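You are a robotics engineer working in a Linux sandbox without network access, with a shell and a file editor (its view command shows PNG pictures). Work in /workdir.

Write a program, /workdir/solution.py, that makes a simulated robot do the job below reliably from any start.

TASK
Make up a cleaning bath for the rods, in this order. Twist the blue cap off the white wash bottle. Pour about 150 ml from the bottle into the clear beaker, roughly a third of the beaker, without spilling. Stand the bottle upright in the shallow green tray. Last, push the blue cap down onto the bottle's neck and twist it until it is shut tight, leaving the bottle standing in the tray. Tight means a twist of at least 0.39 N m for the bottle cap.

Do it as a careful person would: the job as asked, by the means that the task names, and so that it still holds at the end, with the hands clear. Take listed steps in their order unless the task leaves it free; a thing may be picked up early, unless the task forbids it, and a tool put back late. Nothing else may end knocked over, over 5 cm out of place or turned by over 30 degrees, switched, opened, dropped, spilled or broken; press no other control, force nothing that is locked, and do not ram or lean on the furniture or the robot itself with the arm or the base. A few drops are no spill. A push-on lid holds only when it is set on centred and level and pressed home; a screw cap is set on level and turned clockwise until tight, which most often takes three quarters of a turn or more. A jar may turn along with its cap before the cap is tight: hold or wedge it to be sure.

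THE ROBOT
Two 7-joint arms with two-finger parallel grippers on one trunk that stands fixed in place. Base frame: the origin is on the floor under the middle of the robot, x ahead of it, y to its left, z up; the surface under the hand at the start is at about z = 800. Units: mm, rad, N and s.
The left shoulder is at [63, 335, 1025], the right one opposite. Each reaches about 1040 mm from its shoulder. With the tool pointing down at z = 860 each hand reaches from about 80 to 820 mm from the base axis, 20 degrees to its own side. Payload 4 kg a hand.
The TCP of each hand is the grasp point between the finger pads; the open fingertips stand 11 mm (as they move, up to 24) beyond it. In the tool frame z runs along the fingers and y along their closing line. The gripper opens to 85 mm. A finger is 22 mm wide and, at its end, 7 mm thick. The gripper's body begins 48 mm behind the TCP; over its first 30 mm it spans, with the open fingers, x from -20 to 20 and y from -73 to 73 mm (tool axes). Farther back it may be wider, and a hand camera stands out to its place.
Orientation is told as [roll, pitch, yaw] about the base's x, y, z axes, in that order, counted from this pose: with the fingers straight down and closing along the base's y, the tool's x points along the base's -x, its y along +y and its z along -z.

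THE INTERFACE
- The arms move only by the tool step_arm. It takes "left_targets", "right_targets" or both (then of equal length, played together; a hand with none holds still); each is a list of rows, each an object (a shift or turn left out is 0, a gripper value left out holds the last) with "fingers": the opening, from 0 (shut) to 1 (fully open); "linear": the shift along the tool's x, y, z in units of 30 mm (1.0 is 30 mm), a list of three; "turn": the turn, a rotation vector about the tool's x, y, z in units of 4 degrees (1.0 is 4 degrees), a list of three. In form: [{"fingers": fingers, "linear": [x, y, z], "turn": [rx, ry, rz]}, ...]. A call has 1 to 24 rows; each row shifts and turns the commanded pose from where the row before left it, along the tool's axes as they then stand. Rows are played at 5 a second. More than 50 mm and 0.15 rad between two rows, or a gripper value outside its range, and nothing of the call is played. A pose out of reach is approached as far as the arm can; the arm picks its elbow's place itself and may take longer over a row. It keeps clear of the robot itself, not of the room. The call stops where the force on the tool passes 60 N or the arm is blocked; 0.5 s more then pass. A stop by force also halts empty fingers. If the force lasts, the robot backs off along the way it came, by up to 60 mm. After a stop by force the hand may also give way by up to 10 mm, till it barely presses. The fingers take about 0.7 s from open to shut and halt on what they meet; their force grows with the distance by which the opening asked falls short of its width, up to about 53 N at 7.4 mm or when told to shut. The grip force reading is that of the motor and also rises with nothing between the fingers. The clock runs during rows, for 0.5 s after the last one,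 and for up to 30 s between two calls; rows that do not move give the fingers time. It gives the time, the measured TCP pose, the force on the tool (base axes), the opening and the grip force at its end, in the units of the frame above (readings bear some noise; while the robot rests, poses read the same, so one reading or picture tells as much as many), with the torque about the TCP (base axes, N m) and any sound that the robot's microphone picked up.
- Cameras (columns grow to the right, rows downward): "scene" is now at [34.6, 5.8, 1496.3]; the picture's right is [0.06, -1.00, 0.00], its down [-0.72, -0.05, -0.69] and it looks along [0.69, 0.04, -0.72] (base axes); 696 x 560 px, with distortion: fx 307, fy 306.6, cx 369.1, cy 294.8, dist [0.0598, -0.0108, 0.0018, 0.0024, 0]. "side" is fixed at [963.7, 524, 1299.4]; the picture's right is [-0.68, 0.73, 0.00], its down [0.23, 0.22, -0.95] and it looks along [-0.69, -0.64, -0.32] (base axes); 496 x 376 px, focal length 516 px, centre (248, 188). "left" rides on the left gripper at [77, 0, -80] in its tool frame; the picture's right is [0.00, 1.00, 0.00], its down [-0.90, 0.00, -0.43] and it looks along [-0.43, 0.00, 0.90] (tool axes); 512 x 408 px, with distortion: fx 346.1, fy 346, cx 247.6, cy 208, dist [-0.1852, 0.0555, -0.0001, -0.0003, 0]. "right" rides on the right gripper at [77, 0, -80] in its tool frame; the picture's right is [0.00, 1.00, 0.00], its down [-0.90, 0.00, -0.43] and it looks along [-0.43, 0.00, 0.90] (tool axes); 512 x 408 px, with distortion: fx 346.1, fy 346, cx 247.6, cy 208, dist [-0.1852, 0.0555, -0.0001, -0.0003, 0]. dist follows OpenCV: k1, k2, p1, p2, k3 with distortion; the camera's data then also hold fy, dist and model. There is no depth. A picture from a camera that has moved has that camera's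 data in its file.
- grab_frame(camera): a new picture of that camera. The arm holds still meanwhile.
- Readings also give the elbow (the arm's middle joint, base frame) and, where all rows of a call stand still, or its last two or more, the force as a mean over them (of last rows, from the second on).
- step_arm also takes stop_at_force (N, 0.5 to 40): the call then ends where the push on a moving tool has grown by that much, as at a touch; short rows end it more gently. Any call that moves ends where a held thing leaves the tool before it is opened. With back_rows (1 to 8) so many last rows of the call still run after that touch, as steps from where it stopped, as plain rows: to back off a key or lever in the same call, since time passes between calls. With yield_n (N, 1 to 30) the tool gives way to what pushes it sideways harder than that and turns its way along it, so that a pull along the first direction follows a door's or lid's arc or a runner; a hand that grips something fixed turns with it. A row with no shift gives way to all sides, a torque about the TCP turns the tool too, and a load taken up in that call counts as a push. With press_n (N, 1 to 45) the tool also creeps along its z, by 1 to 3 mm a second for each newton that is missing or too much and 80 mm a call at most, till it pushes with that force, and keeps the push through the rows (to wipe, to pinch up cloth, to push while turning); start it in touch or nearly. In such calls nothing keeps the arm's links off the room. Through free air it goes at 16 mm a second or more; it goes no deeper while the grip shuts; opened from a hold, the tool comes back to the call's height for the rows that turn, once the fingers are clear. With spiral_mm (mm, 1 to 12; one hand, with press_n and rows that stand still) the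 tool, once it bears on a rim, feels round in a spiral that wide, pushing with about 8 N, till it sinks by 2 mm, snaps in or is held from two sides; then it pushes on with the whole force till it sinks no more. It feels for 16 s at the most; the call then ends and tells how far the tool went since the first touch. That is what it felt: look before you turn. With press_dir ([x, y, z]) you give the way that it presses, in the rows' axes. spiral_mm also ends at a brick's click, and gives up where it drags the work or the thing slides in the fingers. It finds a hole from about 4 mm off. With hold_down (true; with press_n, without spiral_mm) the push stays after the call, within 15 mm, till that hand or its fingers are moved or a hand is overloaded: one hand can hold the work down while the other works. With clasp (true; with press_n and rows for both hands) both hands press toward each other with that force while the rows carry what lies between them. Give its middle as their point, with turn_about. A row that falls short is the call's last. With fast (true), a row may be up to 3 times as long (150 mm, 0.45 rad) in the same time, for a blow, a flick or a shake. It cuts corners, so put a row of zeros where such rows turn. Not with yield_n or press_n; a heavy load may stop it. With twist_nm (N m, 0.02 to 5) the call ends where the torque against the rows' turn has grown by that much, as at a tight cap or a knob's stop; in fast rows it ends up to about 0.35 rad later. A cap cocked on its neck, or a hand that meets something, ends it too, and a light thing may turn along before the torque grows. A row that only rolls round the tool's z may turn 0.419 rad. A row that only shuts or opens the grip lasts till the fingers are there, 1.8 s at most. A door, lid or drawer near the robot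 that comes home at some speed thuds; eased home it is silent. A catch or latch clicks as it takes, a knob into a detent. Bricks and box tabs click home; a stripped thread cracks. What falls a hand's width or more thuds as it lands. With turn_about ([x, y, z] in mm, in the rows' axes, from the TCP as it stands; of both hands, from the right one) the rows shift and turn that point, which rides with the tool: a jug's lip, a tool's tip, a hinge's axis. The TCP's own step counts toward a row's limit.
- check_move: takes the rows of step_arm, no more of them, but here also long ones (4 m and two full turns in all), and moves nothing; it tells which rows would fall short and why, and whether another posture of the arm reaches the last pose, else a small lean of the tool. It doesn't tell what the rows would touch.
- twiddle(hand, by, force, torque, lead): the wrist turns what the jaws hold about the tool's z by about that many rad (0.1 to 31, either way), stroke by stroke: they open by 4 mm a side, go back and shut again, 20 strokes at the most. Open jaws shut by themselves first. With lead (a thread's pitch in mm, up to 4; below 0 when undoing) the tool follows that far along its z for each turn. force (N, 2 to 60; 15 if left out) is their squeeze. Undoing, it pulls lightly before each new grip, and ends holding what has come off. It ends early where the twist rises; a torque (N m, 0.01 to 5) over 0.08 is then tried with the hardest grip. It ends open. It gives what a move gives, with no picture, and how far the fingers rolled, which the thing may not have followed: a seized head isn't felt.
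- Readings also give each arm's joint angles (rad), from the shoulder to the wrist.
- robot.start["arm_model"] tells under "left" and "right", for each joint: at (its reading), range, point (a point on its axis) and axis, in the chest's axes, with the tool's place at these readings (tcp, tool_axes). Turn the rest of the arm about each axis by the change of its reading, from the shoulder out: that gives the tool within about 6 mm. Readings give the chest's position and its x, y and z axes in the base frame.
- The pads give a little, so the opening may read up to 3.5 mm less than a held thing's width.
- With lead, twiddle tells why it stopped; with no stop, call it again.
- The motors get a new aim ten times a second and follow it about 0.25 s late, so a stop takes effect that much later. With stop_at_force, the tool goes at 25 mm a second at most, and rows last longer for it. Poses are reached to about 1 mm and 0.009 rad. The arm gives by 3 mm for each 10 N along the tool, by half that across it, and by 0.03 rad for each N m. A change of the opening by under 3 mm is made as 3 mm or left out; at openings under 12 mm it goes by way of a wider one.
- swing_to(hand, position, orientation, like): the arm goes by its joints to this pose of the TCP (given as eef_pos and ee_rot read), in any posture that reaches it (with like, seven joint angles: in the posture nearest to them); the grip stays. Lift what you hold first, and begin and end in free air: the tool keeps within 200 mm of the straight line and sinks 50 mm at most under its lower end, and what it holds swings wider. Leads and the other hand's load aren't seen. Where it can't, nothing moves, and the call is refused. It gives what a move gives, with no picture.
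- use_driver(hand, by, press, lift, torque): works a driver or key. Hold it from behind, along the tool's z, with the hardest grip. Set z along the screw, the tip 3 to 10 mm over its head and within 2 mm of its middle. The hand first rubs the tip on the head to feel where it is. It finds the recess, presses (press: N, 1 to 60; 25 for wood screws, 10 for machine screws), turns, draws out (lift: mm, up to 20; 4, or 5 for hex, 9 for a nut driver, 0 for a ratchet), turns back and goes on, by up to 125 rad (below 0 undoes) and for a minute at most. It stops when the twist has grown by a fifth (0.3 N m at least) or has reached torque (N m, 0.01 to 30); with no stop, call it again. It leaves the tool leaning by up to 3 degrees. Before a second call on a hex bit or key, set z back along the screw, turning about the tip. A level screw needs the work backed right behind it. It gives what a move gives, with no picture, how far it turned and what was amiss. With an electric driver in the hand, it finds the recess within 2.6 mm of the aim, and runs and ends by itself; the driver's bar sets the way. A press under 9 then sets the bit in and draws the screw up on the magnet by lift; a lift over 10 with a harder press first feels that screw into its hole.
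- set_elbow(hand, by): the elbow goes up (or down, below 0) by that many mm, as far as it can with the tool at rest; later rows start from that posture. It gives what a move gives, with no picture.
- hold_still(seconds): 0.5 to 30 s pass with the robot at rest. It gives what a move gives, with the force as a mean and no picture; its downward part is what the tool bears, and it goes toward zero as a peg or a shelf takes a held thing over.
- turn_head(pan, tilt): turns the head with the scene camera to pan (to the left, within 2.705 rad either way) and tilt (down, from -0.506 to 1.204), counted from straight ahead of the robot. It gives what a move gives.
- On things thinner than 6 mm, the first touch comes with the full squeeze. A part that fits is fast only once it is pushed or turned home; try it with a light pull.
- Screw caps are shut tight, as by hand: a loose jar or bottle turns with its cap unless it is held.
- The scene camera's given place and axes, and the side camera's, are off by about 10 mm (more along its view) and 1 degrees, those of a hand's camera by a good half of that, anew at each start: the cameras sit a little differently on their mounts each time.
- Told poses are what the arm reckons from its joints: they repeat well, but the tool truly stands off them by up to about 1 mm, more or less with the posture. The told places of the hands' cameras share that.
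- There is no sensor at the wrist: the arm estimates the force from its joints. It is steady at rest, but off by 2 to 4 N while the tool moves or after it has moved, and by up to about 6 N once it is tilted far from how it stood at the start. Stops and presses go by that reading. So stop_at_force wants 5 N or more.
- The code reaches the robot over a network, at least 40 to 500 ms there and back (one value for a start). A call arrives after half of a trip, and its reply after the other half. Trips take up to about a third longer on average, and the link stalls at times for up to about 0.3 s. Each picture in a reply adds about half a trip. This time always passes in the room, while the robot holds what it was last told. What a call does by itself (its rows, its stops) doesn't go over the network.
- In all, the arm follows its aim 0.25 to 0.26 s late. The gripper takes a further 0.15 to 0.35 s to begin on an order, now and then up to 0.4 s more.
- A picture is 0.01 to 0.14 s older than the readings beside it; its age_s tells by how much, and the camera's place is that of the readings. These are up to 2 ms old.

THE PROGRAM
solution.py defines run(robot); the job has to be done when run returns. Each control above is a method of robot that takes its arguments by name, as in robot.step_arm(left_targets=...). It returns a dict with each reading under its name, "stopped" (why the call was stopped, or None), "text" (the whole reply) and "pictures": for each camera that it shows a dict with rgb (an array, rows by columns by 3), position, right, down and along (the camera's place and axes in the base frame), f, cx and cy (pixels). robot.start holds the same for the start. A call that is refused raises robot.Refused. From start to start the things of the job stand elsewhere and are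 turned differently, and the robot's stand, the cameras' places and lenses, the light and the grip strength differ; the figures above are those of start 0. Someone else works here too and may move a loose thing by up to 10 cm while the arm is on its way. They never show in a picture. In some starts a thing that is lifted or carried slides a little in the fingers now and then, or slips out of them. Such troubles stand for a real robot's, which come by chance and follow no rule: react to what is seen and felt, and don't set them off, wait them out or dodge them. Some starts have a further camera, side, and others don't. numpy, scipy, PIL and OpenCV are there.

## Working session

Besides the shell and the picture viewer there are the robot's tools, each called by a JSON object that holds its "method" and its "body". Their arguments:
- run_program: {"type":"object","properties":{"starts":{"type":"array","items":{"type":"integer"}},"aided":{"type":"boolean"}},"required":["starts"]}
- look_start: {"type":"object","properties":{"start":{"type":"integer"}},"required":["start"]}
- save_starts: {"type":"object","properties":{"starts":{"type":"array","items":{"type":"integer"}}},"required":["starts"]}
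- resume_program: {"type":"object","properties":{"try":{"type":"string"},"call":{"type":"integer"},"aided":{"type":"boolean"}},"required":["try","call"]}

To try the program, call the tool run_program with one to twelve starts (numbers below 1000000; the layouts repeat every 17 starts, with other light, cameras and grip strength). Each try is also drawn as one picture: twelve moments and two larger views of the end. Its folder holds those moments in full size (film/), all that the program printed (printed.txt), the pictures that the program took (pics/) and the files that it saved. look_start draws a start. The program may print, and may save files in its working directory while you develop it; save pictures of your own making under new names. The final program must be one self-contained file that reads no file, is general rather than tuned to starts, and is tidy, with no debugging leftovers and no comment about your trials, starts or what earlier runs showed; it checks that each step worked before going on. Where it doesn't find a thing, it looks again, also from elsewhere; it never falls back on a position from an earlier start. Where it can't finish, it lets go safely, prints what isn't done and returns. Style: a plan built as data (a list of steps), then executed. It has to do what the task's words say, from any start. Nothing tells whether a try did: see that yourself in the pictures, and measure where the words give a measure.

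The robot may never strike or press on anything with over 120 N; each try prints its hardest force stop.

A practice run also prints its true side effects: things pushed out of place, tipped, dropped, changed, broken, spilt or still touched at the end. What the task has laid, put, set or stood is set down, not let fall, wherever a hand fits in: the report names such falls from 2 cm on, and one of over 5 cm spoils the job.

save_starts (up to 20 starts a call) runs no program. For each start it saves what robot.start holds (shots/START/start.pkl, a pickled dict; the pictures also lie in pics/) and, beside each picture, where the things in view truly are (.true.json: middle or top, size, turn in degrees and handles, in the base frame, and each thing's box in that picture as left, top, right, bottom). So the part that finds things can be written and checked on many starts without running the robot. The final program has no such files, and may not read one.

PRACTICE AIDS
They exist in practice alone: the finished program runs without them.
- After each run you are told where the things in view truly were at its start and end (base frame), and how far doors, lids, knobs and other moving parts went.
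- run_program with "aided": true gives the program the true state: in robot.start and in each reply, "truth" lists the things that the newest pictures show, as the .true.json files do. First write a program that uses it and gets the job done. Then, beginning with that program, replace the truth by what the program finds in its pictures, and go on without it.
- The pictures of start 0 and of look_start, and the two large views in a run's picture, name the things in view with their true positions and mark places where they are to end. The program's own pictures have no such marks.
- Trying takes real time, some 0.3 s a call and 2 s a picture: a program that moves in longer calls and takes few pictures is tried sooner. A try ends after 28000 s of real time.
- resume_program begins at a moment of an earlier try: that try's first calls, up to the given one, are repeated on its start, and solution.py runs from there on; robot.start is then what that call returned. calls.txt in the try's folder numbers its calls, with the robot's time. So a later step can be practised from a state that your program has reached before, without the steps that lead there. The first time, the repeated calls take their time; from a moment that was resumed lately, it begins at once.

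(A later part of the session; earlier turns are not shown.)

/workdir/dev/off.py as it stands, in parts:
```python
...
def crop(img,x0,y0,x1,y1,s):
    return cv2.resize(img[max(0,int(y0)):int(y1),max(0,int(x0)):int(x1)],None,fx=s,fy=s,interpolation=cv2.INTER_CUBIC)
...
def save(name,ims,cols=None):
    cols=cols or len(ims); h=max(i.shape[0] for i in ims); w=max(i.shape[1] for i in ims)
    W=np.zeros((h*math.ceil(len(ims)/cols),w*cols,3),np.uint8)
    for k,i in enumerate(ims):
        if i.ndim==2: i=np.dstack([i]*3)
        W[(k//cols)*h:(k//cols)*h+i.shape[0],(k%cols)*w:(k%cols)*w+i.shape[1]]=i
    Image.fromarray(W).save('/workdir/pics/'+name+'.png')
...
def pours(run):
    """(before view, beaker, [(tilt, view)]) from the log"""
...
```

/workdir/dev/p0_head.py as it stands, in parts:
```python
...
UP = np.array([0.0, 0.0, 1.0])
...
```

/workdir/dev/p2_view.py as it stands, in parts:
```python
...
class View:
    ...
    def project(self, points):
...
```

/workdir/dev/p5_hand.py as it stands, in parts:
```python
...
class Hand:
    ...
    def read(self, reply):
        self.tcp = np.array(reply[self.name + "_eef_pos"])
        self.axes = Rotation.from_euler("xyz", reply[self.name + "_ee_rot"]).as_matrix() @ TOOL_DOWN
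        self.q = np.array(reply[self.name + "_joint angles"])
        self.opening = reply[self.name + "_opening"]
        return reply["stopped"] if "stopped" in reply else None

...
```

```bash
cd /workdir/dev; sed -n 1,330p p6_job.py
```

```text
# ---------------------------------------------------------------- the job

# The left hand's poses for looking the bench over; the last one is where it rests.
SURVEY = np.array([(427, 167, 1163, -66, 68, -75), (403, 158, 1119, -93, 45, -177),
                   (580, 286, 1114, -52, 53, -156), (456, 328, 1110, 190, 98, 0)]) * [1, 1, 1, DEG, DEG, DEG]
NEARBY = (150, 150)  # half size of the area searched for a thing that may have been moved
CAP_BERTH = 220.0  # from so far off the bottle is in no hand's way to the loose cap
DETOUR = 3.0  # what it costs the capper to go by way of its rest


class Job:
    """What the robot knows and holds, and the steps of the job."""

    def __init__(self, robot):
        self.robot = robot
        self.hands = [Hand(robot, name) for name in SIDE]
        self.holder = self.capper = self.room = self.mouth = None
        self.mounts = {camera: np.zeros(6) for camera in (*SIDE, "scene")}
        self.done, self.surveys = set(), 0
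        self.holding = self.opened = False
        self.ml, self.tilt, self.turned = 0.0, 55.0, 0.0
        self.slide, self.cap_bias, self.poor_looks = np.zeros(3), np.zeros(4), []

    # Looking.

    def snap(self, camera):
        return View(camera, self.robot.grab_frame(camera=camera)["pictures"][camera]).correct(self.mounts[camera])

    def past_arms(self, view):
        return view.hide(np.concatenate([hand.balls() for hand in self.hands]))

    def find(self, thing, views, near=None):
        """Where the bottle, the beaker, the tray or the loose cap shows in views, or None."""
        area, level = (WORKPLACE, BENCH) if near is None else ((near, NEARBY), near[2])
        if thing == "tray":
            place, quality = find_tray(views, area)
        elif thing == "beaker":
            place, quality = find_standing([view for view in views if view.camera in SIDE], BEAKER, level, area, 5)
        elif thing == "bottle":
            place, quality = find_standing(views, UNCAPPED if self.opened else CAPPED, level, area, 7)
        else:
            place, _, quality = find_loose_cap(views, level, WORKPLACE)
        note("find", thing, place, quality)
        doubtful = thing == "cap" or near is not None and gap(place, near) > 10
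        return place if quality > (SHOWS_WELL if doubtful else SHOWS) else None

    def see(self, hand, model, guess, spread, what):
        """Where exactly the hand's camera sees a thing that should be at guess."""
        place, quality = find_near(self.snap(hand.name), model, guess, spread)
        note("see", what, place, quality)
        if quality < SHOWS:
            raise Setback(f"the {what} does not show where it should")
        return place

    def survey(self):
        """Looks the bench over with all cameras, from other places each time."""
        self.robot.turn_head(pan=0.0, tilt=0.85)
        views, aside = [], self.surveys * np.array([-15, 20 * (-1) ** self.surveys, 15])
        self.surveys += 1
        for pose in shifted(SURVEY, np.tile(aside, (len(SURVEY), 1))):
            for hand in self.hands:
                hand.swing(pose * [1, hand.side, 1, hand.side, 1, hand.side])
            views += [self.past_arms(self.snap(hand.name)) for hand in self.hands]
        views.append(self.past_arms(self.snap("scene")))
        for hand in self.hands:
            hand.at_rest = copy.copy(hand)
        self.mounts = calibrate(views)
        views = [view.correct(self.mounts[view.camera]) for view in views]
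        places = {}
        for thing in ("bottle", "beaker", "tray"):
            places[thing] = self.find(thing, views)
            if places[thing] is None:
                raise Setback(f"the {thing} was not found")
            views = [view.hide(bottle_balls(places["bottle"])) for view in views]
        self.room = Room(clutter_heights(views), cap=self.room and self.room.cap, **places)

    def steer(self, plan):
        """Takes the capper along the route that plan makes, by way of its rest if that is better. Returns the route."""
        options = []
        for detour, start in ((0, self.capper), (DETOUR, self.capper.at_rest)):
            if all(detour < cost for cost, _, _ in options):
                with contextlib.suppress(NoWay):
                    route = plan(Routes(start, self.room))
                    options.append((route.cost[0] + detour, detour, route))
        if not options:
            raise NoWay("no clear way was found for the hand that works the cap")
        _, detour, route = min(options)
        if detour:
            note("by way of rest")
            self.park_capper()
        note("steer", route.pose[0], route.cost)
        self.capper.go(route.legs["reach"][0])
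        return route

    def park_capper(self):
        capper = self.capper
        try:
            route = plan_above(Routes(capper, self.room), [capper.at_rest.pose[:3]], [0], self.holder.balls())
            capper.go(route.legs["reach"][0])
        except NoWay:
            note("parks by swing")
            capper.move([raised(capper.pose, SWING_Z + 50)], 25)
        capper.swing(capper.at_rest.pose)

    def watch(self, foot, swept=HELD[:0], angles=FROM_ABOVE, shunned=()):
        """Brings the capper's camera to look at what stands at foot, out of the way of the balls swept."""
        present = self.holder.balls()

        def plan(routes):
            looks = plan_looks(routes, foot, angles, present)
            looks.cost += hindrance(looks, foot, np.r_[present, swept], swept if angles is FROM_ASIDE else present)
            for yaw in shunned:
                looks.cost += 4 * (np.cos(looks.pose[:, 3] - yaw) > 0.9)
            return looks.best(1)

        self.steer(plan)

    def locate(self, thing, swept=HELD[:0], angles=FROM_ABOVE, shunned=()):
        """Finds a thing again, if need be from several sides, and tells whether it has been moved.

        A new place counts only once a second look has borne it out."""
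        room, views = self.room, []
        old = last = getattr(room, thing)
        for _ in range(5):
            self.watch(last, swept, angles, shunned)
            shunned = [*shunned, self.capper.pose[3]]
            views = views[:-1] + [self.past_arms(self.snap(camera)) for camera in (self.capper.name, "scene")]
            if thing != "bottle":
                views = [view.hide(bottle_balls(room.bottle + self.lift() * UP)) for view in views]
            place = self.find(thing, views, old)
            if place is not None and gap(place, last) < 10:
                setattr(room, thing, place if thing == "tray" else room.beneath(place))
                return gap(place, old) > 10
            last = last if place is None else place
        raise Setback(f"the {thing} was not found again")

    def confirm(self, thing, *args):
        if self.locate(thing, *args):
            raise Setback(f"the {thing} has been moved")

    # The bottle.

    def plan(self, holder, capper):
        """The holder's best route through all that is left to do with the bottle."""
        room, routes, waiting = self.room, Routes(holder, self.room), capper.balls()
        tops = [room.tray + CAP_TOP * UP] + ([] if room.cap is None else [room.cap + PINCH_H * UP])
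        reaches, capping = over_cap(capper, np.array(tops))
        if not self.holding:
            routes = plan_take(routes, waiting)
        if Job.uncap not in self.done and over_cap(capper, room.bottle[None] + CAP_TOP * UP)[0][0] > 0.3:
            spots = room.free_spots(BOTTLE_R)
            routes = plan_shift(routes, spots[over_cap(capper, spots + CAP_TOP * UP)[0] < 0.05][:12:2], waiting)
        if Job.pour not in self.done:
            routes = plan_pour(routes, plan_looks(Routes(capper.at_rest, room), room.beaker, FROM_ASIDE, HELD[:0]))
        routes = plan_tray(routes, capping[0], capping[1:].reshape(-1, 4))
        routes.cost += reaches[0] + ("shift" in routes.legs)
        note("plan", holder.name, routes.cost, {k: (v[0, -1, :4] / [1, 1, 1, DEG]).round().astype(int).tolist() for k, v in routes.legs.items() if k in ("grip", "shift", "to beaker", "to tray")})
        return routes.best(1)

    def share_out(self):
        """Decides which hand holds the bottle and which works the cap."""
        options = []
        for holder, capper in (self.hands, self.hands[::-1]):
            with contextlib.suppress(NoWay):
                options.append((self.plan(holder, capper).cost[0], holder.name, holder, capper))
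        if not options:
            self.done.discard(Job.survey)
            raise Setback("neither hand has a clear way to do the job")
        *_, self.holder, self.capper = min(options)

    def held_foot(self):
        mouth, axis = held_bottle(self.slide)
        return self.holder.pose[:3] + frame(self.holder.pose) @ (mouth - BOTTLE_H * axis)

    def lift(self):
        """How far the bottle is off what lies beneath it."""
        return self.held_foot()[2] - self.room.bottle[2] if self.holding else 0.0

    def see_slide(self, view):
        """Sees how the bottle sits in the fingers by now, with the help of the capper's view."""
        holder, model = self.holder, UNCAPPED if self.opened else CAPPED
        self.slide = find_slide(self.snap(holder.name), self.past_arms(view), model, holder.tcp, holder.axes, self.slide)
        self.room.bottle = self.room.beneath(self.held_foot())

    def held_badly(self):
        return (np.abs(self.slide) > MOST_SLIDE).any()

    def take_bottle(self):
        """Makes sure that the holder has a good grip on the bottle, looking again at each stage of the way."""
        holder, room = self.holder, self.room
        if self.holding and self.held_badly():
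            self.stand_bottle() if self.lift() < 6 else self.stand_aside()
        if self.holding:
            return
        route = self.plan(holder, self.capper)
        holder.swing(route.legs["swing"][0, 0], route.swept[0])
        self.confirm("bottle", route.balls(until="grip"))
        holder.go(route.legs["reach"][0])
        self.confirm("bottle", route.balls(after="reach", until="grip"))
        for distance in (STAND_OFF / 2, 0):
            room.bottle = self.see(holder, CLOSE_BODY, room.bottle, 4, "bottle")
            aligned = backed(grip_pose(room.bottle, holder.pose[3]), distance)
            holder.go([backed(aligned, STAND_OFF / 2), aligned], 12)
        self.close_on_bottle()

    def close_on_bottle(self):
        self.holder.fingers(0)
        if not self.holder.holds(BOTTLE_R):
            raise Setback("the fingers did not close on the bottle")
        self.holding, self.slide = True, np.zeros(3)

    def bear(self, stops, step=15, turn=0.07):
        """Moves the held bottle, and notices if it is lost on the way."""
        holder = self.holder
        stopped = holder.move(stops, step, turn)
        self.room.bottle = self.room.beneath(self.held_foot())
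        if not holder.holds(BOTTLE_R):
            self.holding = False
            raise Setback("the bottle slipped out of the fingers")
        if stopped:
            raise Setback(f"the arm with the bottle was stopped: {stopped}")

    def bear_along(self, route, leg):
        """Lifts and carries the bottle along a leg of route, with a look at the grip after each stretch."""
        middle, *end = route.legs[leg][0]
        for stops in (route.legs[leg + " up"][0], [middle], end):
            held_well = not self.held_badly()
            self.bear([shifted(stop, -self.slide[0] * UP) for stop in stops])
            self.see_slide(self.snap(self.capper.name))
            if held_well and self.held_badly():
                raise Setback("the bottle has slid in the fingers")

    def bring(self, thing):
        """Carries the bottle to the beaker or the tray, with the other hand's camera on it. Returns the route."""
        self.take_bottle()
        route = self.plan(self.holder, self.capper)
        self.confirm(thing, route.balls(HELD, until="to " + thing))
        self.bear_along(route, "to " + thing)
        return route

    def stand_bottle(self):
        """Sets the bottle down, lets it come upright, and takes it again."""
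        holder, room = self.holder, self.room
        if not holder.lower(max(self.lift(), 0) + 25) or self.lift() > 6 and not holder.lower(self.lift() + 16):
            raise Setback("the bottle did not come to stand")
        holder.fingers(1)
        self.holding = False
        room.bottle = self.see(holder, CLOSE_BODY, room.bottle, 4, "bottle")
        holder.go([grip_pose(room.bottle, holder.pose[3])], 8)
        self.close_on_bottle()

    def stand_aside(self, berth=0):
        """Stands the held bottle on a free spot, at least berth from the loose cap."""
        self.park_capper()
        spots = self.room.free_spots(BOTTLE_R, self.room.cap, berth)
        routes = plan_shift(Routes(self.holder, self.room), spots[:36:3], self.capper.balls())
        self.done.discard(Job.stand_in_tray)
        self.bear_along(routes.follow("away", retreat(routes.pose)).best(1), "shift")
        self.stand_bottle()

    def back_off(self):
        """Opens the holder's fingers and takes them away from the bottle."""
        holder = self.holder
        self.holding = False
        holder.fingers(1)
        if holder.pose[2] < SWING_Z - 30:
            ahead = (self.room.bottle - holder.pose[:3]) @ heading(holder.pose[3])
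            away, up = retreat(holder.pose, np.clip(STAND_OFF - ahead, 0, STAND_OFF))
            self.watch(self.room.bottle, holder.sweep([away, up]))
            holder.go([away], 12)
            holder.go([up], 25)

    def fetch(self):
        """Takes the bottle and, if the capper can't reach its cap, stands it on a free spot nearer by."""
        self.take_bottle()
        route = self.plan(self.holder, self.capper)
        if "shift" in route.legs:
            self.watch(self.room.bottle, route.balls(HELD, until="stand"))
            self.bear_along(route, "shift")
        if self.lift() > 10:
            self.stand_bottle()

    def stand_in_tray(self):
        self.bring("tray")
        self.confirm("tray")
        self.stand_bottle()
        self.confirm("tray")

    # The cap on the bottle.

    def hover(self, places, turns=(0, -1.1, 1.1)):
        """Brings the capper's fingers over one of places, with room for its wrist to turn there."""
        self.steer(lambda routes: plan_above(routes, places, turns, self.holder.balls()))

    def cap_seat(self):
        return self.room.bottle + CAP_TOP * UP

    def rise(self):
        """Takes the capper straight up from the bottle, and unwinds its wrist if that is near its end."""
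        capper = self.capper
        above = raised(pose_at(capper.pose[:3], capper.pose[3], math.pi / 2), self.cap_seat()[2] + CAP_HOVER)
        unwind = capper.side * (capper.q[6] - np.clip(capper.q[6], -2.3, 2.3))
        capper.go([above, above + [0, 0, 0, unwind, 0, 0]], 12)

    def straddle_cap(self, top):
        """Brings the open fingers down round the cap on the bottle."""
        capper = self.capper
        capper.fingers(0.7)
        self.hover([top])
        for height in (25, CAP_SINK):
            top = self.see(capper, CAP, top, 4, "cap")
            capper.settle(pose_at(top + height * UP, capper.pose[3], math.pi / 2))

    def see_cap_and_mouth(self):
        """From over the open bottle: its mouth, and the held cap's top in the tool frame with its lean."""
        capper = self.capper
        for turn in (0, 0.4, -0.8):
            capper.go([capper.pose + [0, 0, 0, turn, 0, 0]])
            view = self.snap(capper.name)
            mouth, mouth_shows = find_near(view, MOUTH, self.room.bottle + BOTTLE_H * UP, 4)
            cap, cap_shows = find_held_cap(view, capper.tcp, capper.axes)
            note("cap and mouth", mouth, mouth_shows, cap, cap_shows)
            if min(mouth_shows, cap_shows) > SHOWS:
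                return mouth, cap
        raise Setback("the cap does not show over the bottle's open mouth")

    def unscrew(self):
        """Undoes the cap that the fingers are round, and lifts it off."""
```

```bash
cd /workdir/dev; sed -n 330,630p p6_job.py; cat devhook.py
```

```text
        """Undoes the cap that the fingers are round, and lifts it off."""
        if not any("come off" in self.capper.twiddle(by=-12.0, force=50, lead=-THREAD_PITCH)[0] for _ in range(2)):
            raise Setback("the cap did not come off")
        self.opened, self.room.cap = True, None
        self.done.discard(Job.seat_cap)
        self.rise()

    def uncap(self):
        capper = self.capper
        if not self.opened:
            self.fetch()
            self.straddle_cap(self.cap_seat())
            self.unscrew()
        if capper.holds(CAP_R):
            mouth, cap = self.see_cap_and_mouth()
            # The cap hangs level and right over the mouth: what the camera makes of it otherwise is the camera's error.
            self.cap_bias = cap - [(mouth - capper.tcp) @ capper.axes[:, 0], cap[1], CAP_SINK, 0]

    def seat_cap(self):
        """Sets the cap level on the neck, pushes it down, and starts it on its thread with half a turn."""
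        capper = self.capper
        self.take_bottle()
        self.take_cap()
        self.hover([self.cap_seat()], (0, -math.pi - 0.5, 0.5))
        mouth, cap = self.see_cap_and_mouth()
        *top, lean = cap - self.cap_bias

        def on_rim():
            note("height", (capper.tcp + capper.axes @ top - mouth)[2])
            return (capper.tcp + capper.axes @ top - mouth)[2] > CAP_H - 5

        pose = pose_at(mouth + (CAP_H + 10) * UP, capper.pose[3], math.pi / 2 + lean)
        capper.settle(shifted(pose, -frame(pose) @ top))
        if not capper.lower(CAP_H + 12) or not capper.holds(CAP_R):
            raise Setback("the cap did not meet the neck")
        capper.press([{}] * 5, **({"spiral_mm": 5} if on_rim() else {}))
        if on_rim():
            raise Setback("the cap rests on the rim of the neck")
        yaw = capper.pose[3]
        stopped = capper.press([{"turn": [0, 0, 3]}] * 15, twist_nm=TIGHT_NM, turn_about=top)
        self.opened, self.mouth, self.turned = False, mouth, yaw - capper.pose[3]
        note("turned", np.array(top), lean, stopped, self.turned, on_rim())
        capper.fingers(0.7)
        self.rise()

    def tighten(self):
        """Turns the cap on to the torque. One that binds early sits askew, and is taken off to be set anew."""
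        capper, top = self.capper, self.mouth + (CAP_TOP - BOTTLE_H) * UP
        self.take_bottle()
        self.straddle_cap(top + UP)
        stopped, turned = capper.twiddle(by=10.0, force=30, torque=TIGHT_NM, lead=THREAD_PITCH)
        self.turned += turned
        note("twiddled", stopped, self.turned)
        if "rose to the torque" not in stopped or self.turned < LEAST_TURN:
            self.unscrew()
            raise Setback("the cap did not run home on its thread")
        capper.fingers(0.7)
        self.rise()
        self.see(capper, CAP, top, 4, "cap")

    # The loose cap.

    def lay_cap(self, swept, taker):
        """Lays the held cap on a free spot near the bottle and the tray, in taker's reach and clear of the balls swept."""
        capper, room = self.capper, self.room
        spots = room.free_spots(CAP_R, room.bottle, 125) + PINCH_H * UP
        cost, balls = over_cap(taker, spots)
        cost = np.maximum(cost, over_cap(capper, spots)[0])
        cost += 4 * shortfall((clearance(balls[..., :3], swept) - balls[..., 3]).min(1), 50)
        self.hover(spots[np.argsort(cost + (gap(spots, capper.pose) + gap(spots, room.tray)) / 250)[:12:2]], [0])
        capper.go([shifted(capper.pose, (15 - CAP_HOVER) * UP)], 15)
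        if not capper.lower(25) or not capper.holds(CAP_R):
            raise Setback("the cap did not come to lie on the bench")
        capper.fingers(0.7)
        room.cap = room.beneath(capper.tcp)
        capper.go([shifted(capper.pose, CAP_HOVER * UP)], 15)

    def put_cap_aside(self):
        """Gets the cap out of the way, unless it has come to lie so."""
        room = self.room
        if self.opened and (room.cap is None or gap(room.cap, room.tray) < 110 or not self.holding):
            swept = self.plan(self.holder, self.capper).balls(after="to tray")
            self.take_cap()
            self.lay_cap(swept, self.capper)
        if not self.holding:
            self.park_capper()

    def take_cap(self):
        """Makes sure that the capper has the cap, and first turns it top up if it lies otherwise."""
        capper, room, turned_along = self.capper, self.room, None
        for _ in range(5):
            if capper.holds(CAP_R):
                room.cap = None
                return
            capper.fingers(0.7)
            self.locate("cap")
            self.hover([room.cap + PINCH_H * UP], [0])
            view = self.snap(capper.name)
            foot, axis, quality = find_loose_cap([view], room.cap[2], (room.cap, (12, 12)))
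            hollow = match([view], HOLLOW, foot[None], UP, 2)[0] > 0.5
            note("loose cap", foot, axis, quality, hollow)
            if quality < SHOWS:
                raise Setback("the cap does not show where it should")
            if axis is not None:
                yaws = axis + math.pi * np.arange(-3, 4)
                turned_along = self.turn_over(foot, yaws if turned_along is None else yaws[np.cos(yaws - turned_along) > 0], 70 * DEG)
            elif hollow:
                turned_along = self.turn_over(foot, capper.side * YAWS, 50 * DEG)
            else:
                capper.go([pinch_pose(foot + 18 * UP, capper.pose[3], math.pi / 2)], 15)
                capper.lower(18)
                self.close_on_cap()
        raise Setback("the cap could not be turned top up")

    def close_on_cap(self):
        self.capper.fingers(0)
        if not self.capper.holds(CAP_R):
            raise Setback("the fingers did not close on the cap")

    def turn_over(self, foot, yaws, dip):
        """Gives the loose cap a quarter turn. Returns the yaw along which it was turned."""
        capper = self.capper
        legs = self.steer(lambda routes: plan_turn_over(routes, foot, yaws, dip, self.holder.balls())).legs
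        capper.go(legs["grip"][0], 10)
        self.close_on_cap()
        capper.go(legs["turn"][0], 10, 0.08)
        capper.lower(30)
        capper.fingers(0.7)
        capper.go(legs["away"][0], 15)
        return capper.pose[3]

    def seek_cap(self):
        """Looks for the cap after it has left the fingers: on the bottle's neck, else on the bench."""
        capper, room, lost_at = self.capper, self.room, self.capper.tcp
        capper.fingers(0.7)
        self.hover([self.cap_seat()])
        top, quality = find_near(self.snap(capper.name), CAP, self.cap_seat() + 2 * UP, 4)
        note("on the neck", quality)
        if quality > SHOWS_WELL:
            self.straddle_cap(top)
            self.unscrew()
        else:
            room.cap = room.beneath(lost_at)
            self.locate("cap")

    # The pour.

    def pour(self):
        """Tilts the bottle by ever smaller steps, till the level in the beaker is right."""
        holder, room, camera = self.holder, self.room, self.capper.name
        route = self.bring("beaker")
        self.confirm("beaker", route.balls(HELD, after="to beaker", until="pour"), FROM_ASIDE, self.poor_looks)
        place, yaw, sense = room.beaker, holder.pose[3], np.sign(route.legs["pour"][0, 0, 5])
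        before = self.snap(camera)
        beaker, shows = find_near(before, BEAKER, place, 4)
        note("beaker", beaker, shows)
        if shows < SHOWS:
            self.poor_looks.append(self.capper.pose[3])
            raise Setback("the beaker does not show well enough to read its level")

        def tip(*tilts):
            self.bear([pour_pose(place, yaw, sense, tilt * DEG, held_bottle(self.slide)[0]) for tilt in tilts], 10, 0.06)

        def gauge(expected):
            self.robot.hold_still(seconds=1.5)
            view = self.snap(camera)
            if match([view], BEAKER, beaker[None], UP, 0)[0] < 0.4 * shows:
                self.poor_looks.append(self.capper.pose[3])
                raise Setback("the beaker no longer shows where it was")
            seen = liquid_volume(view, before, beaker, expected)
            self.ml = expected if seen is None else seen
            note("pour", self.tilt, seen, self.ml)
            self.see_slide(view)

        self.tilt, at_first = self.tilt - 5, self.ml
        tip(0, 20, 40, 50)
        try:
            while self.ml < WANTED_ML - 8:
                step = np.clip((WANTED_ML - self.ml) / ML_PER_DEGREE * 0.6, 0.3, 3.0)
                if self.tilt + step > 104:
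                    raise Setback("the bottle gave too little")
                self.tilt += step
                tip(self.tilt)
                gauge(self.ml + ML_PER_DEGREE * step * (self.ml > at_first + 10))
        finally:
            if self.holding:
                tip(55, 40, 20, 0)
        gauge(self.ml)
        if self.ml < WANTED_ML - 15:
            raise Setback("the beaker holds too little")

    # The end, and setbacks.

    def finish(self):
        self.back_off()
        self.locate("bottle")
        self.locate("tray")
        note("end", self.room.bottle, self.room.tray)
        if gap(self.room.bottle, self.room.tray) > IN_TRAY:
            self.done.discard(Job.stand_in_tray)
            raise Setback("the bottle no longer stands in the tray")

    def recover(self):
        """After a setback: frees the hands, and finds again what they have lost."""
        capper, room = self.capper, self.room
        if not self.holder:
            return
        if gap(capper.pose, room.bottle) < BOTTLE_R:
            if not self.opened:
                capper.fingers(0.7)
            self.rise()
        if room.cap is not None:
            capper.fingers(0.7)
        capper.go([raised(capper.pose, BENCH + PINCH_H + CAP_HOVER)], 15)
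        if not self.holding:
            self.back_off()
            self.locate("bottle")
        if self.opened and room.cap is None and not capper.holds(CAP_R):
            self.seek_cap()

    def start_afresh(self):
        """After a dead end: frees the hands, with the cap where either can take it, to share out the work anew."""
        room = self.room
        if not self.holder:
            return
        with contextlib.suppress(NoWay):
            self.recover()
        if self.holding and room.cap is not None and gap(room.bottle, room.cap) < CAP_BERTH:
            self.stand_aside(CAP_BERTH)
        self.put_bottle_down()
        self.park_capper()
        self.holder.swing(self.holder.at_rest.pose)
        self.done -= {Job.share_out, Job.put_cap_aside}
        if room.cap is not None:
            self.capper, self.holder = sorted(self.hands, key=lambda hand: hand.side * -room.cap[1])
        if self.opened:
            self.take_cap()
            self.lay_cap(TRUNK, self.holder)
            self.park_capper()

    def put_cap_down(self):
        if self.opened and self.capper.holds(CAP_R):
            self.lay_cap(self.holder.balls(), self.capper)

    def put_bottle_down(self):
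        if self.lift() > 10:
            self.stand_aside()
        self.back_off()


PLAN = [
    ("look the bench over", Job.survey),
    ("share out the work between the hands", Job.share_out),
    ("twist the cap off the bottle", Job.uncap),
    ("lay the cap aside", Job.put_cap_aside),
    ("pour 150 ml into the beaker", Job.pour),
    ("stand the bottle in the tray", Job.stand_in_tray),
    ("push the cap onto the neck", Job.seat_cap),
    ("twist the cap tight", Job.tighten),
    ("take the hands clear", Job.finish),
]
LETTING_GO = [
    ("put the cap down", Job.put_cap_down),
    ("put the bottle down", Job.put_bottle_down),
]
TRIES = 6


def attempt(job, name, action):
    """Runs action. Returns None if it worked, else the remedy to be taken."""
    try:
        action(job)
    except (Setback, job.robot.Refused) as setback:
        print(f"Setback in '{name}': {setback}")
        return Job.start_afresh if isinstance(setback, NoWay) else Job.recover
    return None


def run(robot):
    """Takes the first step of the plan that is not done, till none is left; a setback may undo earlier steps."""
    job, setbacks, remedy = Job(robot), collections.Counter(), None
    while undone := [(name, step) for name, step in PLAN if step not in job.done]:
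        name, step = undone[0]
        if setbacks[name] == TRIES:
            for release in LETTING_GO if job.holder else []:
                attempt(job, *release)
            print("Not done:", "; ".join(name for name, _ in undone))
            return
        action = remedy or step
        remedy = attempt(job, name, action)
        if remedy:
            setbacks[name] += 1
        elif action is step:
            job.done.add(step)
    print(f"Done, with about {job.ml:.0f} ml in the beaker.")


# ======== dev hook (not part of the final program)
import json as _json, builtins as _b, time as _time, traceback as _tb
np.set_printoptions(precision=2, suppress=True, linewidth=220)
_LOG = open('log.txt', 'w')
def log(*a): _b.print(*a, file=_LOG, flush=True)
def note(*a): log('   NOTE', *[round(x, 2) if isinstance(x, float) else np.round(x, 2) if isinstance(x, np.ndarray) else x for x in a])
def print(*a): _b.print(*a); log('PRINT', *a)
class _Proxy:
    def __init__(self, robot):
        self._r = robot; self.start = robot.start; self.Refused = robot.Refused; self.n = 0; self.truth = {}; self.pics = 0
        self._note(robot.start)
        import pickle; pickle.dump({k: v for k, v in robot.start.items() if k != 'pictures'}, open('start.pkl', 'wb'))
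    def _note(self, r):
        for t in r.get('truth') or []:
            if 'centre' in t: self.truth[t['name']] = t
    def __getattr__(self, name):
        def f(**kw):
            self.n += 1
            try: r = getattr(self._r, name)(**kw)
            except self._r.Refused as e:
                log(self.n, name, 'REFUSED', e); raise
            self._note(r)
            opts = {k: (len(v) if k.endswith('targets') else np.round(v, 2).tolist() if isinstance(v, list) else v) for k, v in kw.items()}
            if name == 'grab_frame':
                self.pics += 1
                T = {t['name'].split()[-1]: (t['centre'], t['tilt']) for t in r.get('truth') or [] if 'centre' in t and t['name'] in ('tool wash bottle', 'bottle cap', 'cleaning beaker', 'green rod tray')}
                log(self.n, 'PIC', self.pics, kw['camera'], _json.dumps(T))
            elif name == 'check_move': log(self.n, name, r['text'][:160].replace('\n', ' | '))
            else:
                hs = [h for h in SIDE if h + '_targets' in kw or kw.get('hand') == h]
                log(self.n, name, r['time_s'], opts, ('STOP ' + r['stopped'][:90]) if r['stopped'] else '', r.get('sound', ''), r.get('fingers rolled', ''),
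                    *[f"\n      {h[0]} {r[h+'_eef_pos']} {r[h+'_ee_rot']} F{r[h+'_contact_force']} Tz{r[h+'_torque'][2]} o{r[h+'_opening']} g{r[h+'_finger_force']} q{np.round(r[h+'_joint angles'], 2).tolist()}" for h in hs])
                for l in r['text'].split('\n'):
                    if not l.startswith(('left_', 'right_', 'chest', 'head', 'time_s', 'left joints', 'right joints', 'stopped', 'strokes', 'fingers rolled')): log('      >>', l[:200])
            return r
        return f
_run = run
def run(robot):
    global PROXY
    PROXY = _Proxy(robot); t = _time.process_time()
    try: _run(PROXY)
    except Exception:
        log(_tb.format_exc()); raise
    finally: log('cpu', _time.process_time() - t)
_share = Job.share_out
def _dump(self):
    import pickle; pickle.dump(dict(room=self.room.__dict__, q=[h.q for h in self.hands], pose=[h.pose for h in self.hands], mounts=self.mounts), open('room.pkl', 'wb'))
    return _share(self)
PLAN[:] = [(n, _dump if s is _share else s) for n, s in PLAN]
```

```bash
cd /workdir; ls runs | grep 026; cat dev/off.py | head -120; cat lg pic; grep -n "NOTE level\|NOTE pour\|NOTE beaker" runs/026_*777001*/log.txt | head -60
```

```text
026_start123457
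026_start262144
026_start40404
026_start46
026_start50
026_start5555
026_start777001
026_start911223
# offline harness
import json, glob, os, sys, pickle, time, re
from PIL import Image
def parts(*names):
    for n in names: exec(compile(open('/workdir/dev/'+n).read(), n, 'exec'), globals())
parts(*sorted(os.path.basename(f) for f in glob.glob('/workdir/dev/p[0-9]_*.py')))
np.set_printoptions(precision=2, suppress=True, linewidth=200)
def load(f):
    d=json.load(open(f[:-4]+'.json')); d['rgb']=np.array(Image.open(f).convert('RGB'))
    v=View(f[:-4].split('_')[-1],d); v.file=f; return v
def views(run, start=False):
    return [load(f) for f in sorted(glob.glob(f'/workdir/runs/{run}/pics/*.png')) if start or '/000_' not in f]
def truth(layout):
    T={}
    for f in glob.glob(f'/workdir/shots/{layout%17}/pics/*.true.json'):
        for t in json.load(open(f))['things']:
            if 'centre' in t: T[t['name']]=t
    return T
def logtruth(run):
    T={}
    for l in open(f'/workdir/runs/{run}/log.txt'):
        if ' PIC ' in l:
            for k,v in json.loads(l[l.index('{'):]).items(): T.setdefault(k,np.array(v[0]))
    return T
def crop(img,x0,y0,x1,y1,s):
    return cv2.resize(img[max(0,int(y0)):int(y1),max(0,int(x0)):int(x1)],None,fx=s,fy=s,interpolation=cv2.INTER_CUBIC)
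def gray(a,lo=None,hi=None):
    a=np.nan_to_num(np.asarray(a,float)); lo=a.min() if lo is None else lo; hi=a.max() if hi is None else hi
    return np.clip((a-lo)/(hi-lo+1e-9)*255,0,255).astype(np.uint8)
def save(name,ims,cols=None):
    cols=cols or len(ims); h=max(i.shape[0] for i in ims); w=max(i.shape[1] for i in ims)
    W=np.zeros((h*math.ceil(len(ims)/cols),w*cols,3),np.uint8)
    for k,i in enumerate(ims):
        if i.ndim==2: i=np.dstack([i]*3)
        W[(k//cols)*h:(k//cols)*h+i.shape[0],(k%cols)*w:(k%cols)*w+i.shape[1]]=i
    Image.fromarray(W).save('/workdir/pics/'+name+'.png')
def mark(img,px,col=(255,0,0),s=1,off=(0,0)):
    for p in np.reshape(px,(-1,2)):
        if np.all(np.abs(p)<5000): cv2.circle(img,(int(round((p[0]-off[0]+.5)*s-.5)),int(round((p[1]-off[1]+.5)*s-.5))),1 if s>1.5 else 0,col,-1)
    return img
SURV=[f'009_start{s}' for s in (18,20,21,24,25,27,28,32)]
def survey(run):
    V=views(run); M=pickle.load(open('/workdir/dev/mounts.pkl','rb')) if os.path.exists('/workdir/dev/mounts.pkl') else {}
    if run not in M:
        M[run]=calibrate(V[:9]); pickle.dump(M,open('/workdir/dev/mounts.pkl','wb'))
    return [v.correct(M[run][v.camera]) for v in V], logtruth(run)
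def tool_of(v):
    o,A=v.told; y=A[0]; z=unit(A[2]*math.cos(EYE_TILT)-A[1]*math.sin(EYE_TILT)); ax=np.c_[np.cross(y,z),y,z]
    return o-ax@EYE, ax
def pictruth(run):
    out=[]
    for l in open(f'/workdir/runs/{run}/log.txt'):
        if ' PIC ' in l: out.append({k:(np.array(v[0]),v[1]) for k,v in json.loads(l[l.index('{'):]).items()})
    return out
def overlay(v,model,foot,axis,s=3,half=70):
    c=v.project(np.array(foot)); x0,y0=int(max(0,c[0]-half)),int(max(0,c[1]-half))
    im=crop(v.rgb,x0,y0,x0+2*half,y0+2*half,s)
    for _,sh in model: mark(im,v.project(outline(v,sh,np.array(foot)[None],axis,0)[1]),s=s,off=(x0,y0))
    return im
def pours(run):
    """(before view, beaker, [(tilt, view)]) from the log"""
    V,_=survey(run); n=0; out=[]; before=None
    for l in open(f'/workdir/runs/{run}/log.txt'):
        if ' PIC ' in l: n+=1
        if 'NOTE beaker' in l: before=V[n-1]; bk=np.array([float(x) for x in l[l.index('[')+1:l.index(']')].split()]); out=[]
        if 'NOTE pour ' in l: out.append((float(l.split()[2]),V[n-1]))
        if 'NOTE poured' in l: out.append((0,V[n-1]))
    return before,bk,out
def states(run):
    """for each PIC: truth, and each hand's (tcp, axes, q, opening)"""
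    out=[]; H={}
    for l in open(f'/workdir/runs/{run}/log.txt'):
        m=re.match(r'\s+([lr]) (\[.*?\]) (\[.*?\]) F.* o([\d.]+) g.* q(\[.*\])',l)
        if m: H={**H,{'l':'left','r':'right'}[m[1]]:(np.array(json.loads(m[2])),Rotation.from_euler('xyz',json.loads(m[3])).as_matrix()@TOOL_DOWN,np.array(json.loads(m[5])),float(m[4]))}
        if ' PIC ' in l: out.append(({k:(np.array(v[0]),v[1]) for k,v in json.loads(l[l.index('{'):]).items()},H))
    return out
def arms(run):
    S=pickle.load(open(f'/workdir/runs/{run}/start.pkl','rb')); return {n:Arm(S['arm_model'][n],np.array(S['chest position'])) for n in SIDE}
def held(run):
    V,_=survey(run); A=arms(run)
    for k,(v,(T,H)) in enumerate(zip(V,states(run))):
        for n,(tcp,ax,q,o) in H.items():
            if 68<o<76 and v.camera!=n and 'bottle' in T and tcp[2]>915:
                v.hide(np.concatenate([A[m].balls(H[m][2][None])[0] for m in H]))
                yield k+1,v,T,tcp,ax
#!/bin/bash
# compact log: notes, prints, stops
for r in "$@"; do echo "== $r"; grep -E 'NOTE|PRINT|STOP|REFUSED|Error|cpu' /workdir/runs/$r/log.txt | grep -v 'NOTE steer\|NOTE pour .* None 0.0\|NOTE level\|NOTE slide' | sed -E 's/ +/ /g; s/NOTE //; s/\{.(left|right)_targets[^}]*\}//' | cut -c1-${W:-150}; done
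#!/bin/bash
# pic run cols scale n1 n2 ... (PIC numbers)
r=$1; c=$2; s=$3; shift 3; f=(); for n in "$@"; do if [[ $n == *:* ]]; then rr=${n%:*}; n=${n#*:}; else rr=$r; fi; f+=($(ls /workdir/runs/$rr/pics/*.png | grep -v /000_ | sed -n "${n}p")); done; python3 /workdir/dev/mont.py /workdir/pics/m.png $c $s "${f[@]}"
167:   NOTE beaker [627.82 110.79 800.  ] 0.62
174:   NOTE level 7.0 0.01 12.21 0.0
175:   NOTE pour 53.0 None 0.0
183:   NOTE level 15.5 0.03 46.82 0.0
184:   NOTE pour 56.0 None 0.0
192:   NOTE level 12.5 0.05 34.61 0.0
193:   NOTE pour 59.0 None 0.0
201:   NOTE level 34.0 0.04 122.15 0.0
202:   NOTE pour 62.0 None 0.0
210:   NOTE level 35.0 0.04 126.22 0.0
211:   NOTE pour 65.0 None 0.0
219:   NOTE level 34.5 0.07 124.18 0.0
220:   NOTE pour 68.0 None 0.0
228:   NOTE level 34.5 0.09 124.18 0.0
229:   NOTE pour 71.0 None 0.0
237:   NOTE level 34.5 0.08 124.18 0.0
238:   NOTE pour 74.0 None 0.0
246:   NOTE level 34.0 0.13 122.15 0.0
247:   NOTE pour 77.0 None 0.0
255:   NOTE level 11.5 0.55 30.54 0.0
256:   NOTE pour 80.0 30.54 30.54
264:   NOTE level 22.5 0.63 75.32 90.54
265:   NOTE pour 83.0 75.32 75.32
273:   NOTE level 34.0 0.7 122.15 120.13
274:   NOTE pour 85.24 122.15 122.15
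282:   NOTE level 37.5 0.67 136.4 138.86
283:   NOTE pour 86.08 136.4 136.4
291:   NOTE level 36.0 0.5 130.29 144.56
292:   NOTE pour 86.48 130.29 130.29
300:   NOTE level 37.0 0.57 134.36 142.12
301:   NOTE pour 87.08 134.36 134.36
309:   NOTE level 37.0 0.59 134.36 143.74
310:   NOTE pour 87.54 134.36 134.36
318:   NOTE level 37.0 0.61 134.36 143.74
319:   NOTE pour 88.01 134.36 134.36
327:   NOTE level 38.0 0.57 138.43 143.74
328:   NOTE pour 88.48 138.43 138.43
336:   NOTE level 38.0 0.55 138.43 145.37
337:   NOTE pour 88.83 138.43 138.43
345:   NOTE level 38.0 0.63 138.43 145.37
346:   NOTE pour 89.18 138.43 138.43
354:   NOTE level 38.0 0.5 138.43 145.37
355:   NOTE pour 89.52 138.43 138.43
363:   NOTE level 38.5 0.59 140.47 145.37
364:   NOTE pour 89.87 140.47 140.47
372:   NOTE level 39.0 0.6 142.5 146.47
373:   NOTE pour 90.17 142.5 142.5
383:   NOTE level 37.5 0.67 136.4 142.5
384:   NOTE pour 90.17 136.4 136.4
```

```bash
cd /workdir/dev; cat > t_lv.py <<'E'
exec(open('off.py').read())
note=lambda *a:None
run=sys.argv[1]
before,bk,P=pours(run)
c=before.project(bk+55*UP); ims=[]
for t,v in [(0,before)]+P[int(sys.argv[2]):]:
    im=crop(v.rgb,c[0]-65,c[1]-85,c[0]+65,c[1]+85,2.4).copy()
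    cv2.putText(im,f'{t}',(5,20),0,0.7,(255,0,0),2); ims.append(im)
save('m',ims,6)
E
python3 t_lv.py 026_start777001 8; tail -20 ../runs/026_start777001/printed.txt
```

```text
Done, with about 136 ml in the beaker.
```

View /workdir/pics/m.png

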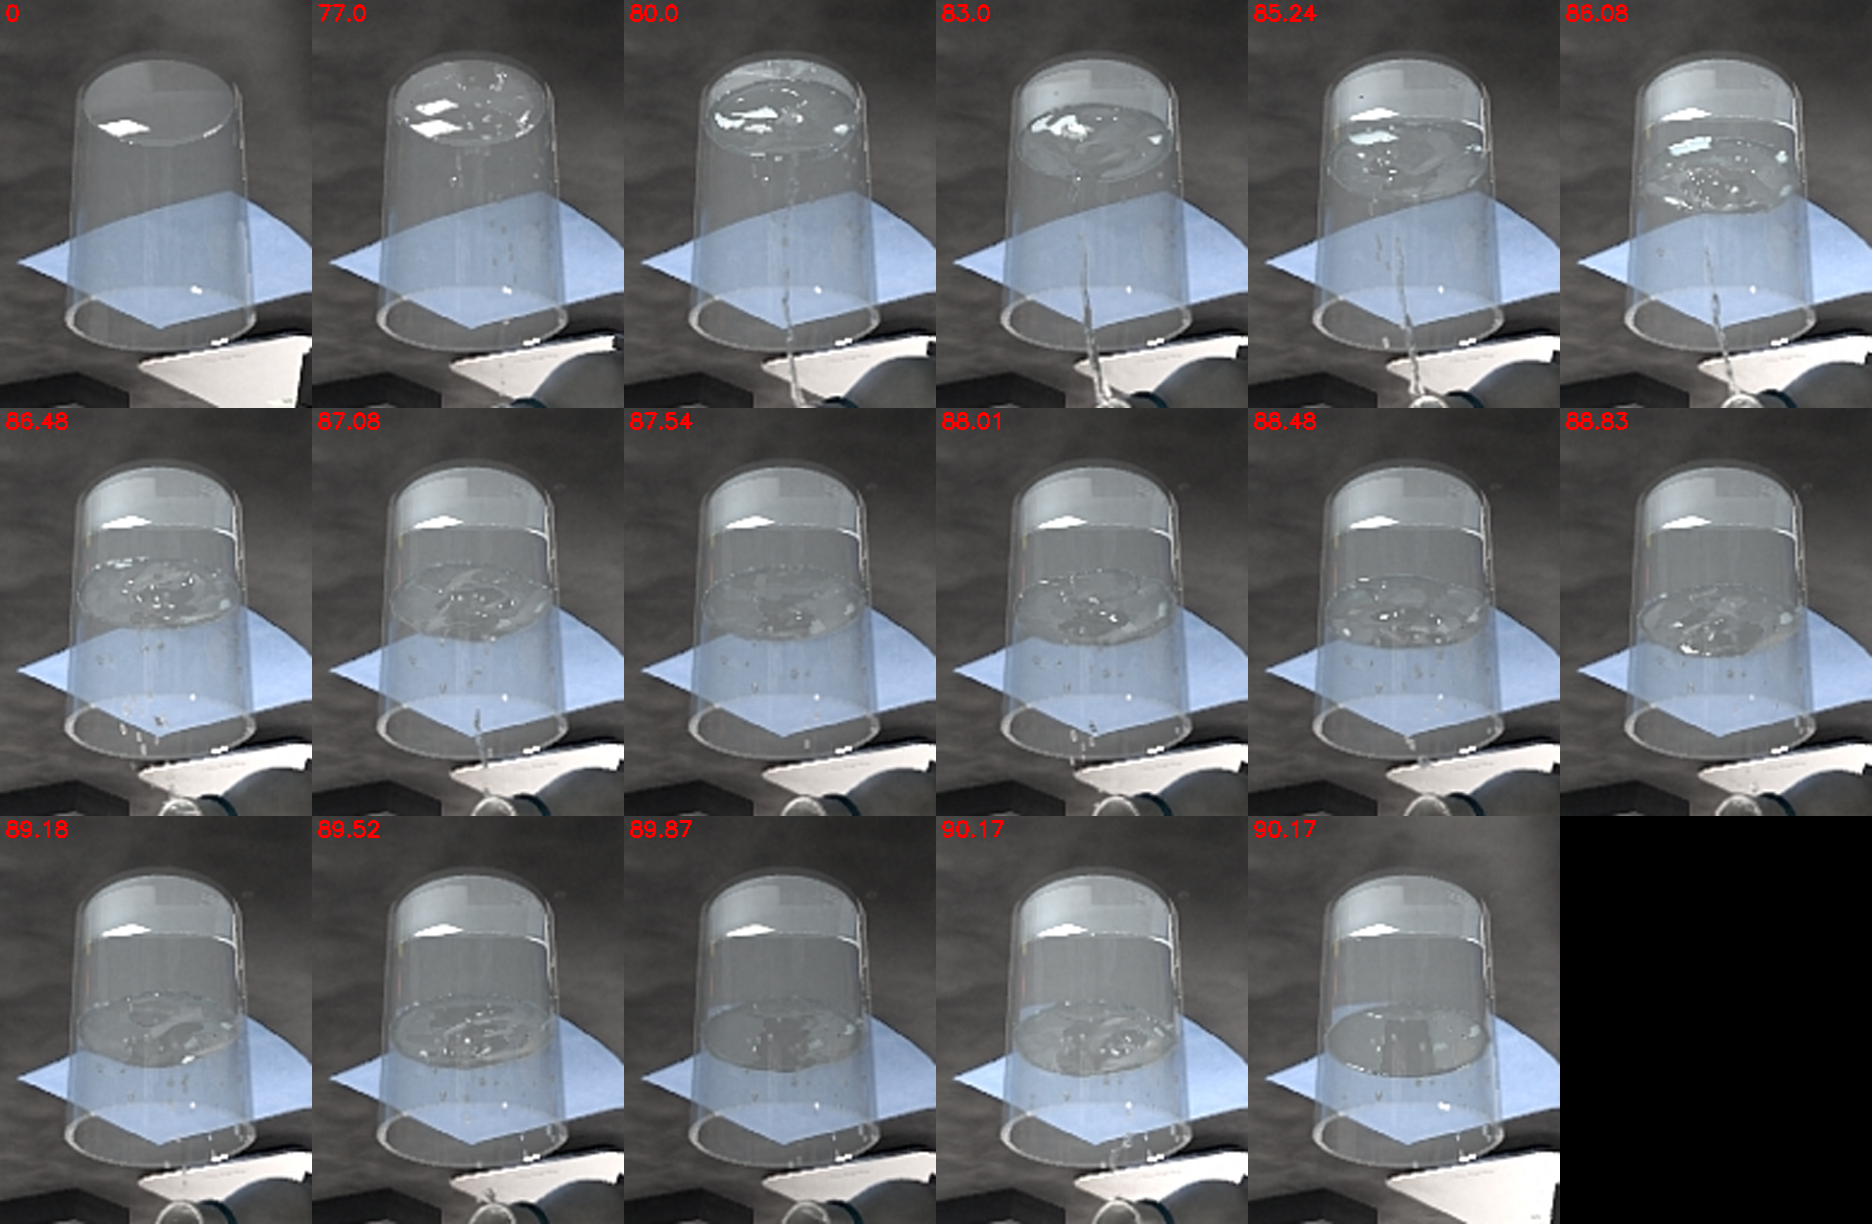

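```bash
cd /workdir/dev; for r in ../runs/*/; do if [ -f $r/log.txt ] && grep -q "NOTE beaker" $r/log.txt && grep -q "NOTE pour " $r/log.txt; then echo -n "$(basename $r) "; fi; done; echo; ls *.py; du -sh ../runs
```

```text
010_start22 011_start22 011_start23 012_start36 012_start40 020_start35 020_start39 021_start0 021_start17 021_start37 021_start38 023_start0 023_start41 023_start42 024_start43 024_start44 024_start45 024_start46 024_start47 025_start45 025_start46 025_start48 025_start49 025_start53 025_start57 026_start123457 026_start262144 026_start40404 026_start46 026_start50 026_start5555 026_start777001 026_start911223 
cam.py
d_beaker.py
devhook.py
e1.py
e2.py
e3.py
e4.py
e5.py
e6.py
e7.py
e8.py
exp_base.py
fake.py
kin.py
mont.py
off.py
p0_head.py
p1_geom.py
p2_view.py
p3_find.py
p4_plan.py
p5_hand.py
p6_job.py
sim.py
t1.py
t10.py
t11.py
t12.py
t13.py
t14.py
t15.py
t16.py
t17.py
t18.py
t19.py
t2.py
t20.py
t21.py
t22.py
t23.py
t24.py
t25.py
t26.py
t27.py
t28.py
t29.py
t3.py
t30.py
t31.py
t32.py
t33.py
t34.py
t35.py
t36.py
t37.py
t38.py
t39.py
t4.py
t40.py
t41.py
t5.py
t6.py
t7.py
t8.py
t9.py
t_bk.py
t_bk2.py
t_cal.py
t_look.py
t_lv.py
t_moves.py
t_moves2.py
t_reach.py
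t_short.py
u.py
x1.py
1.5G	../runs
```

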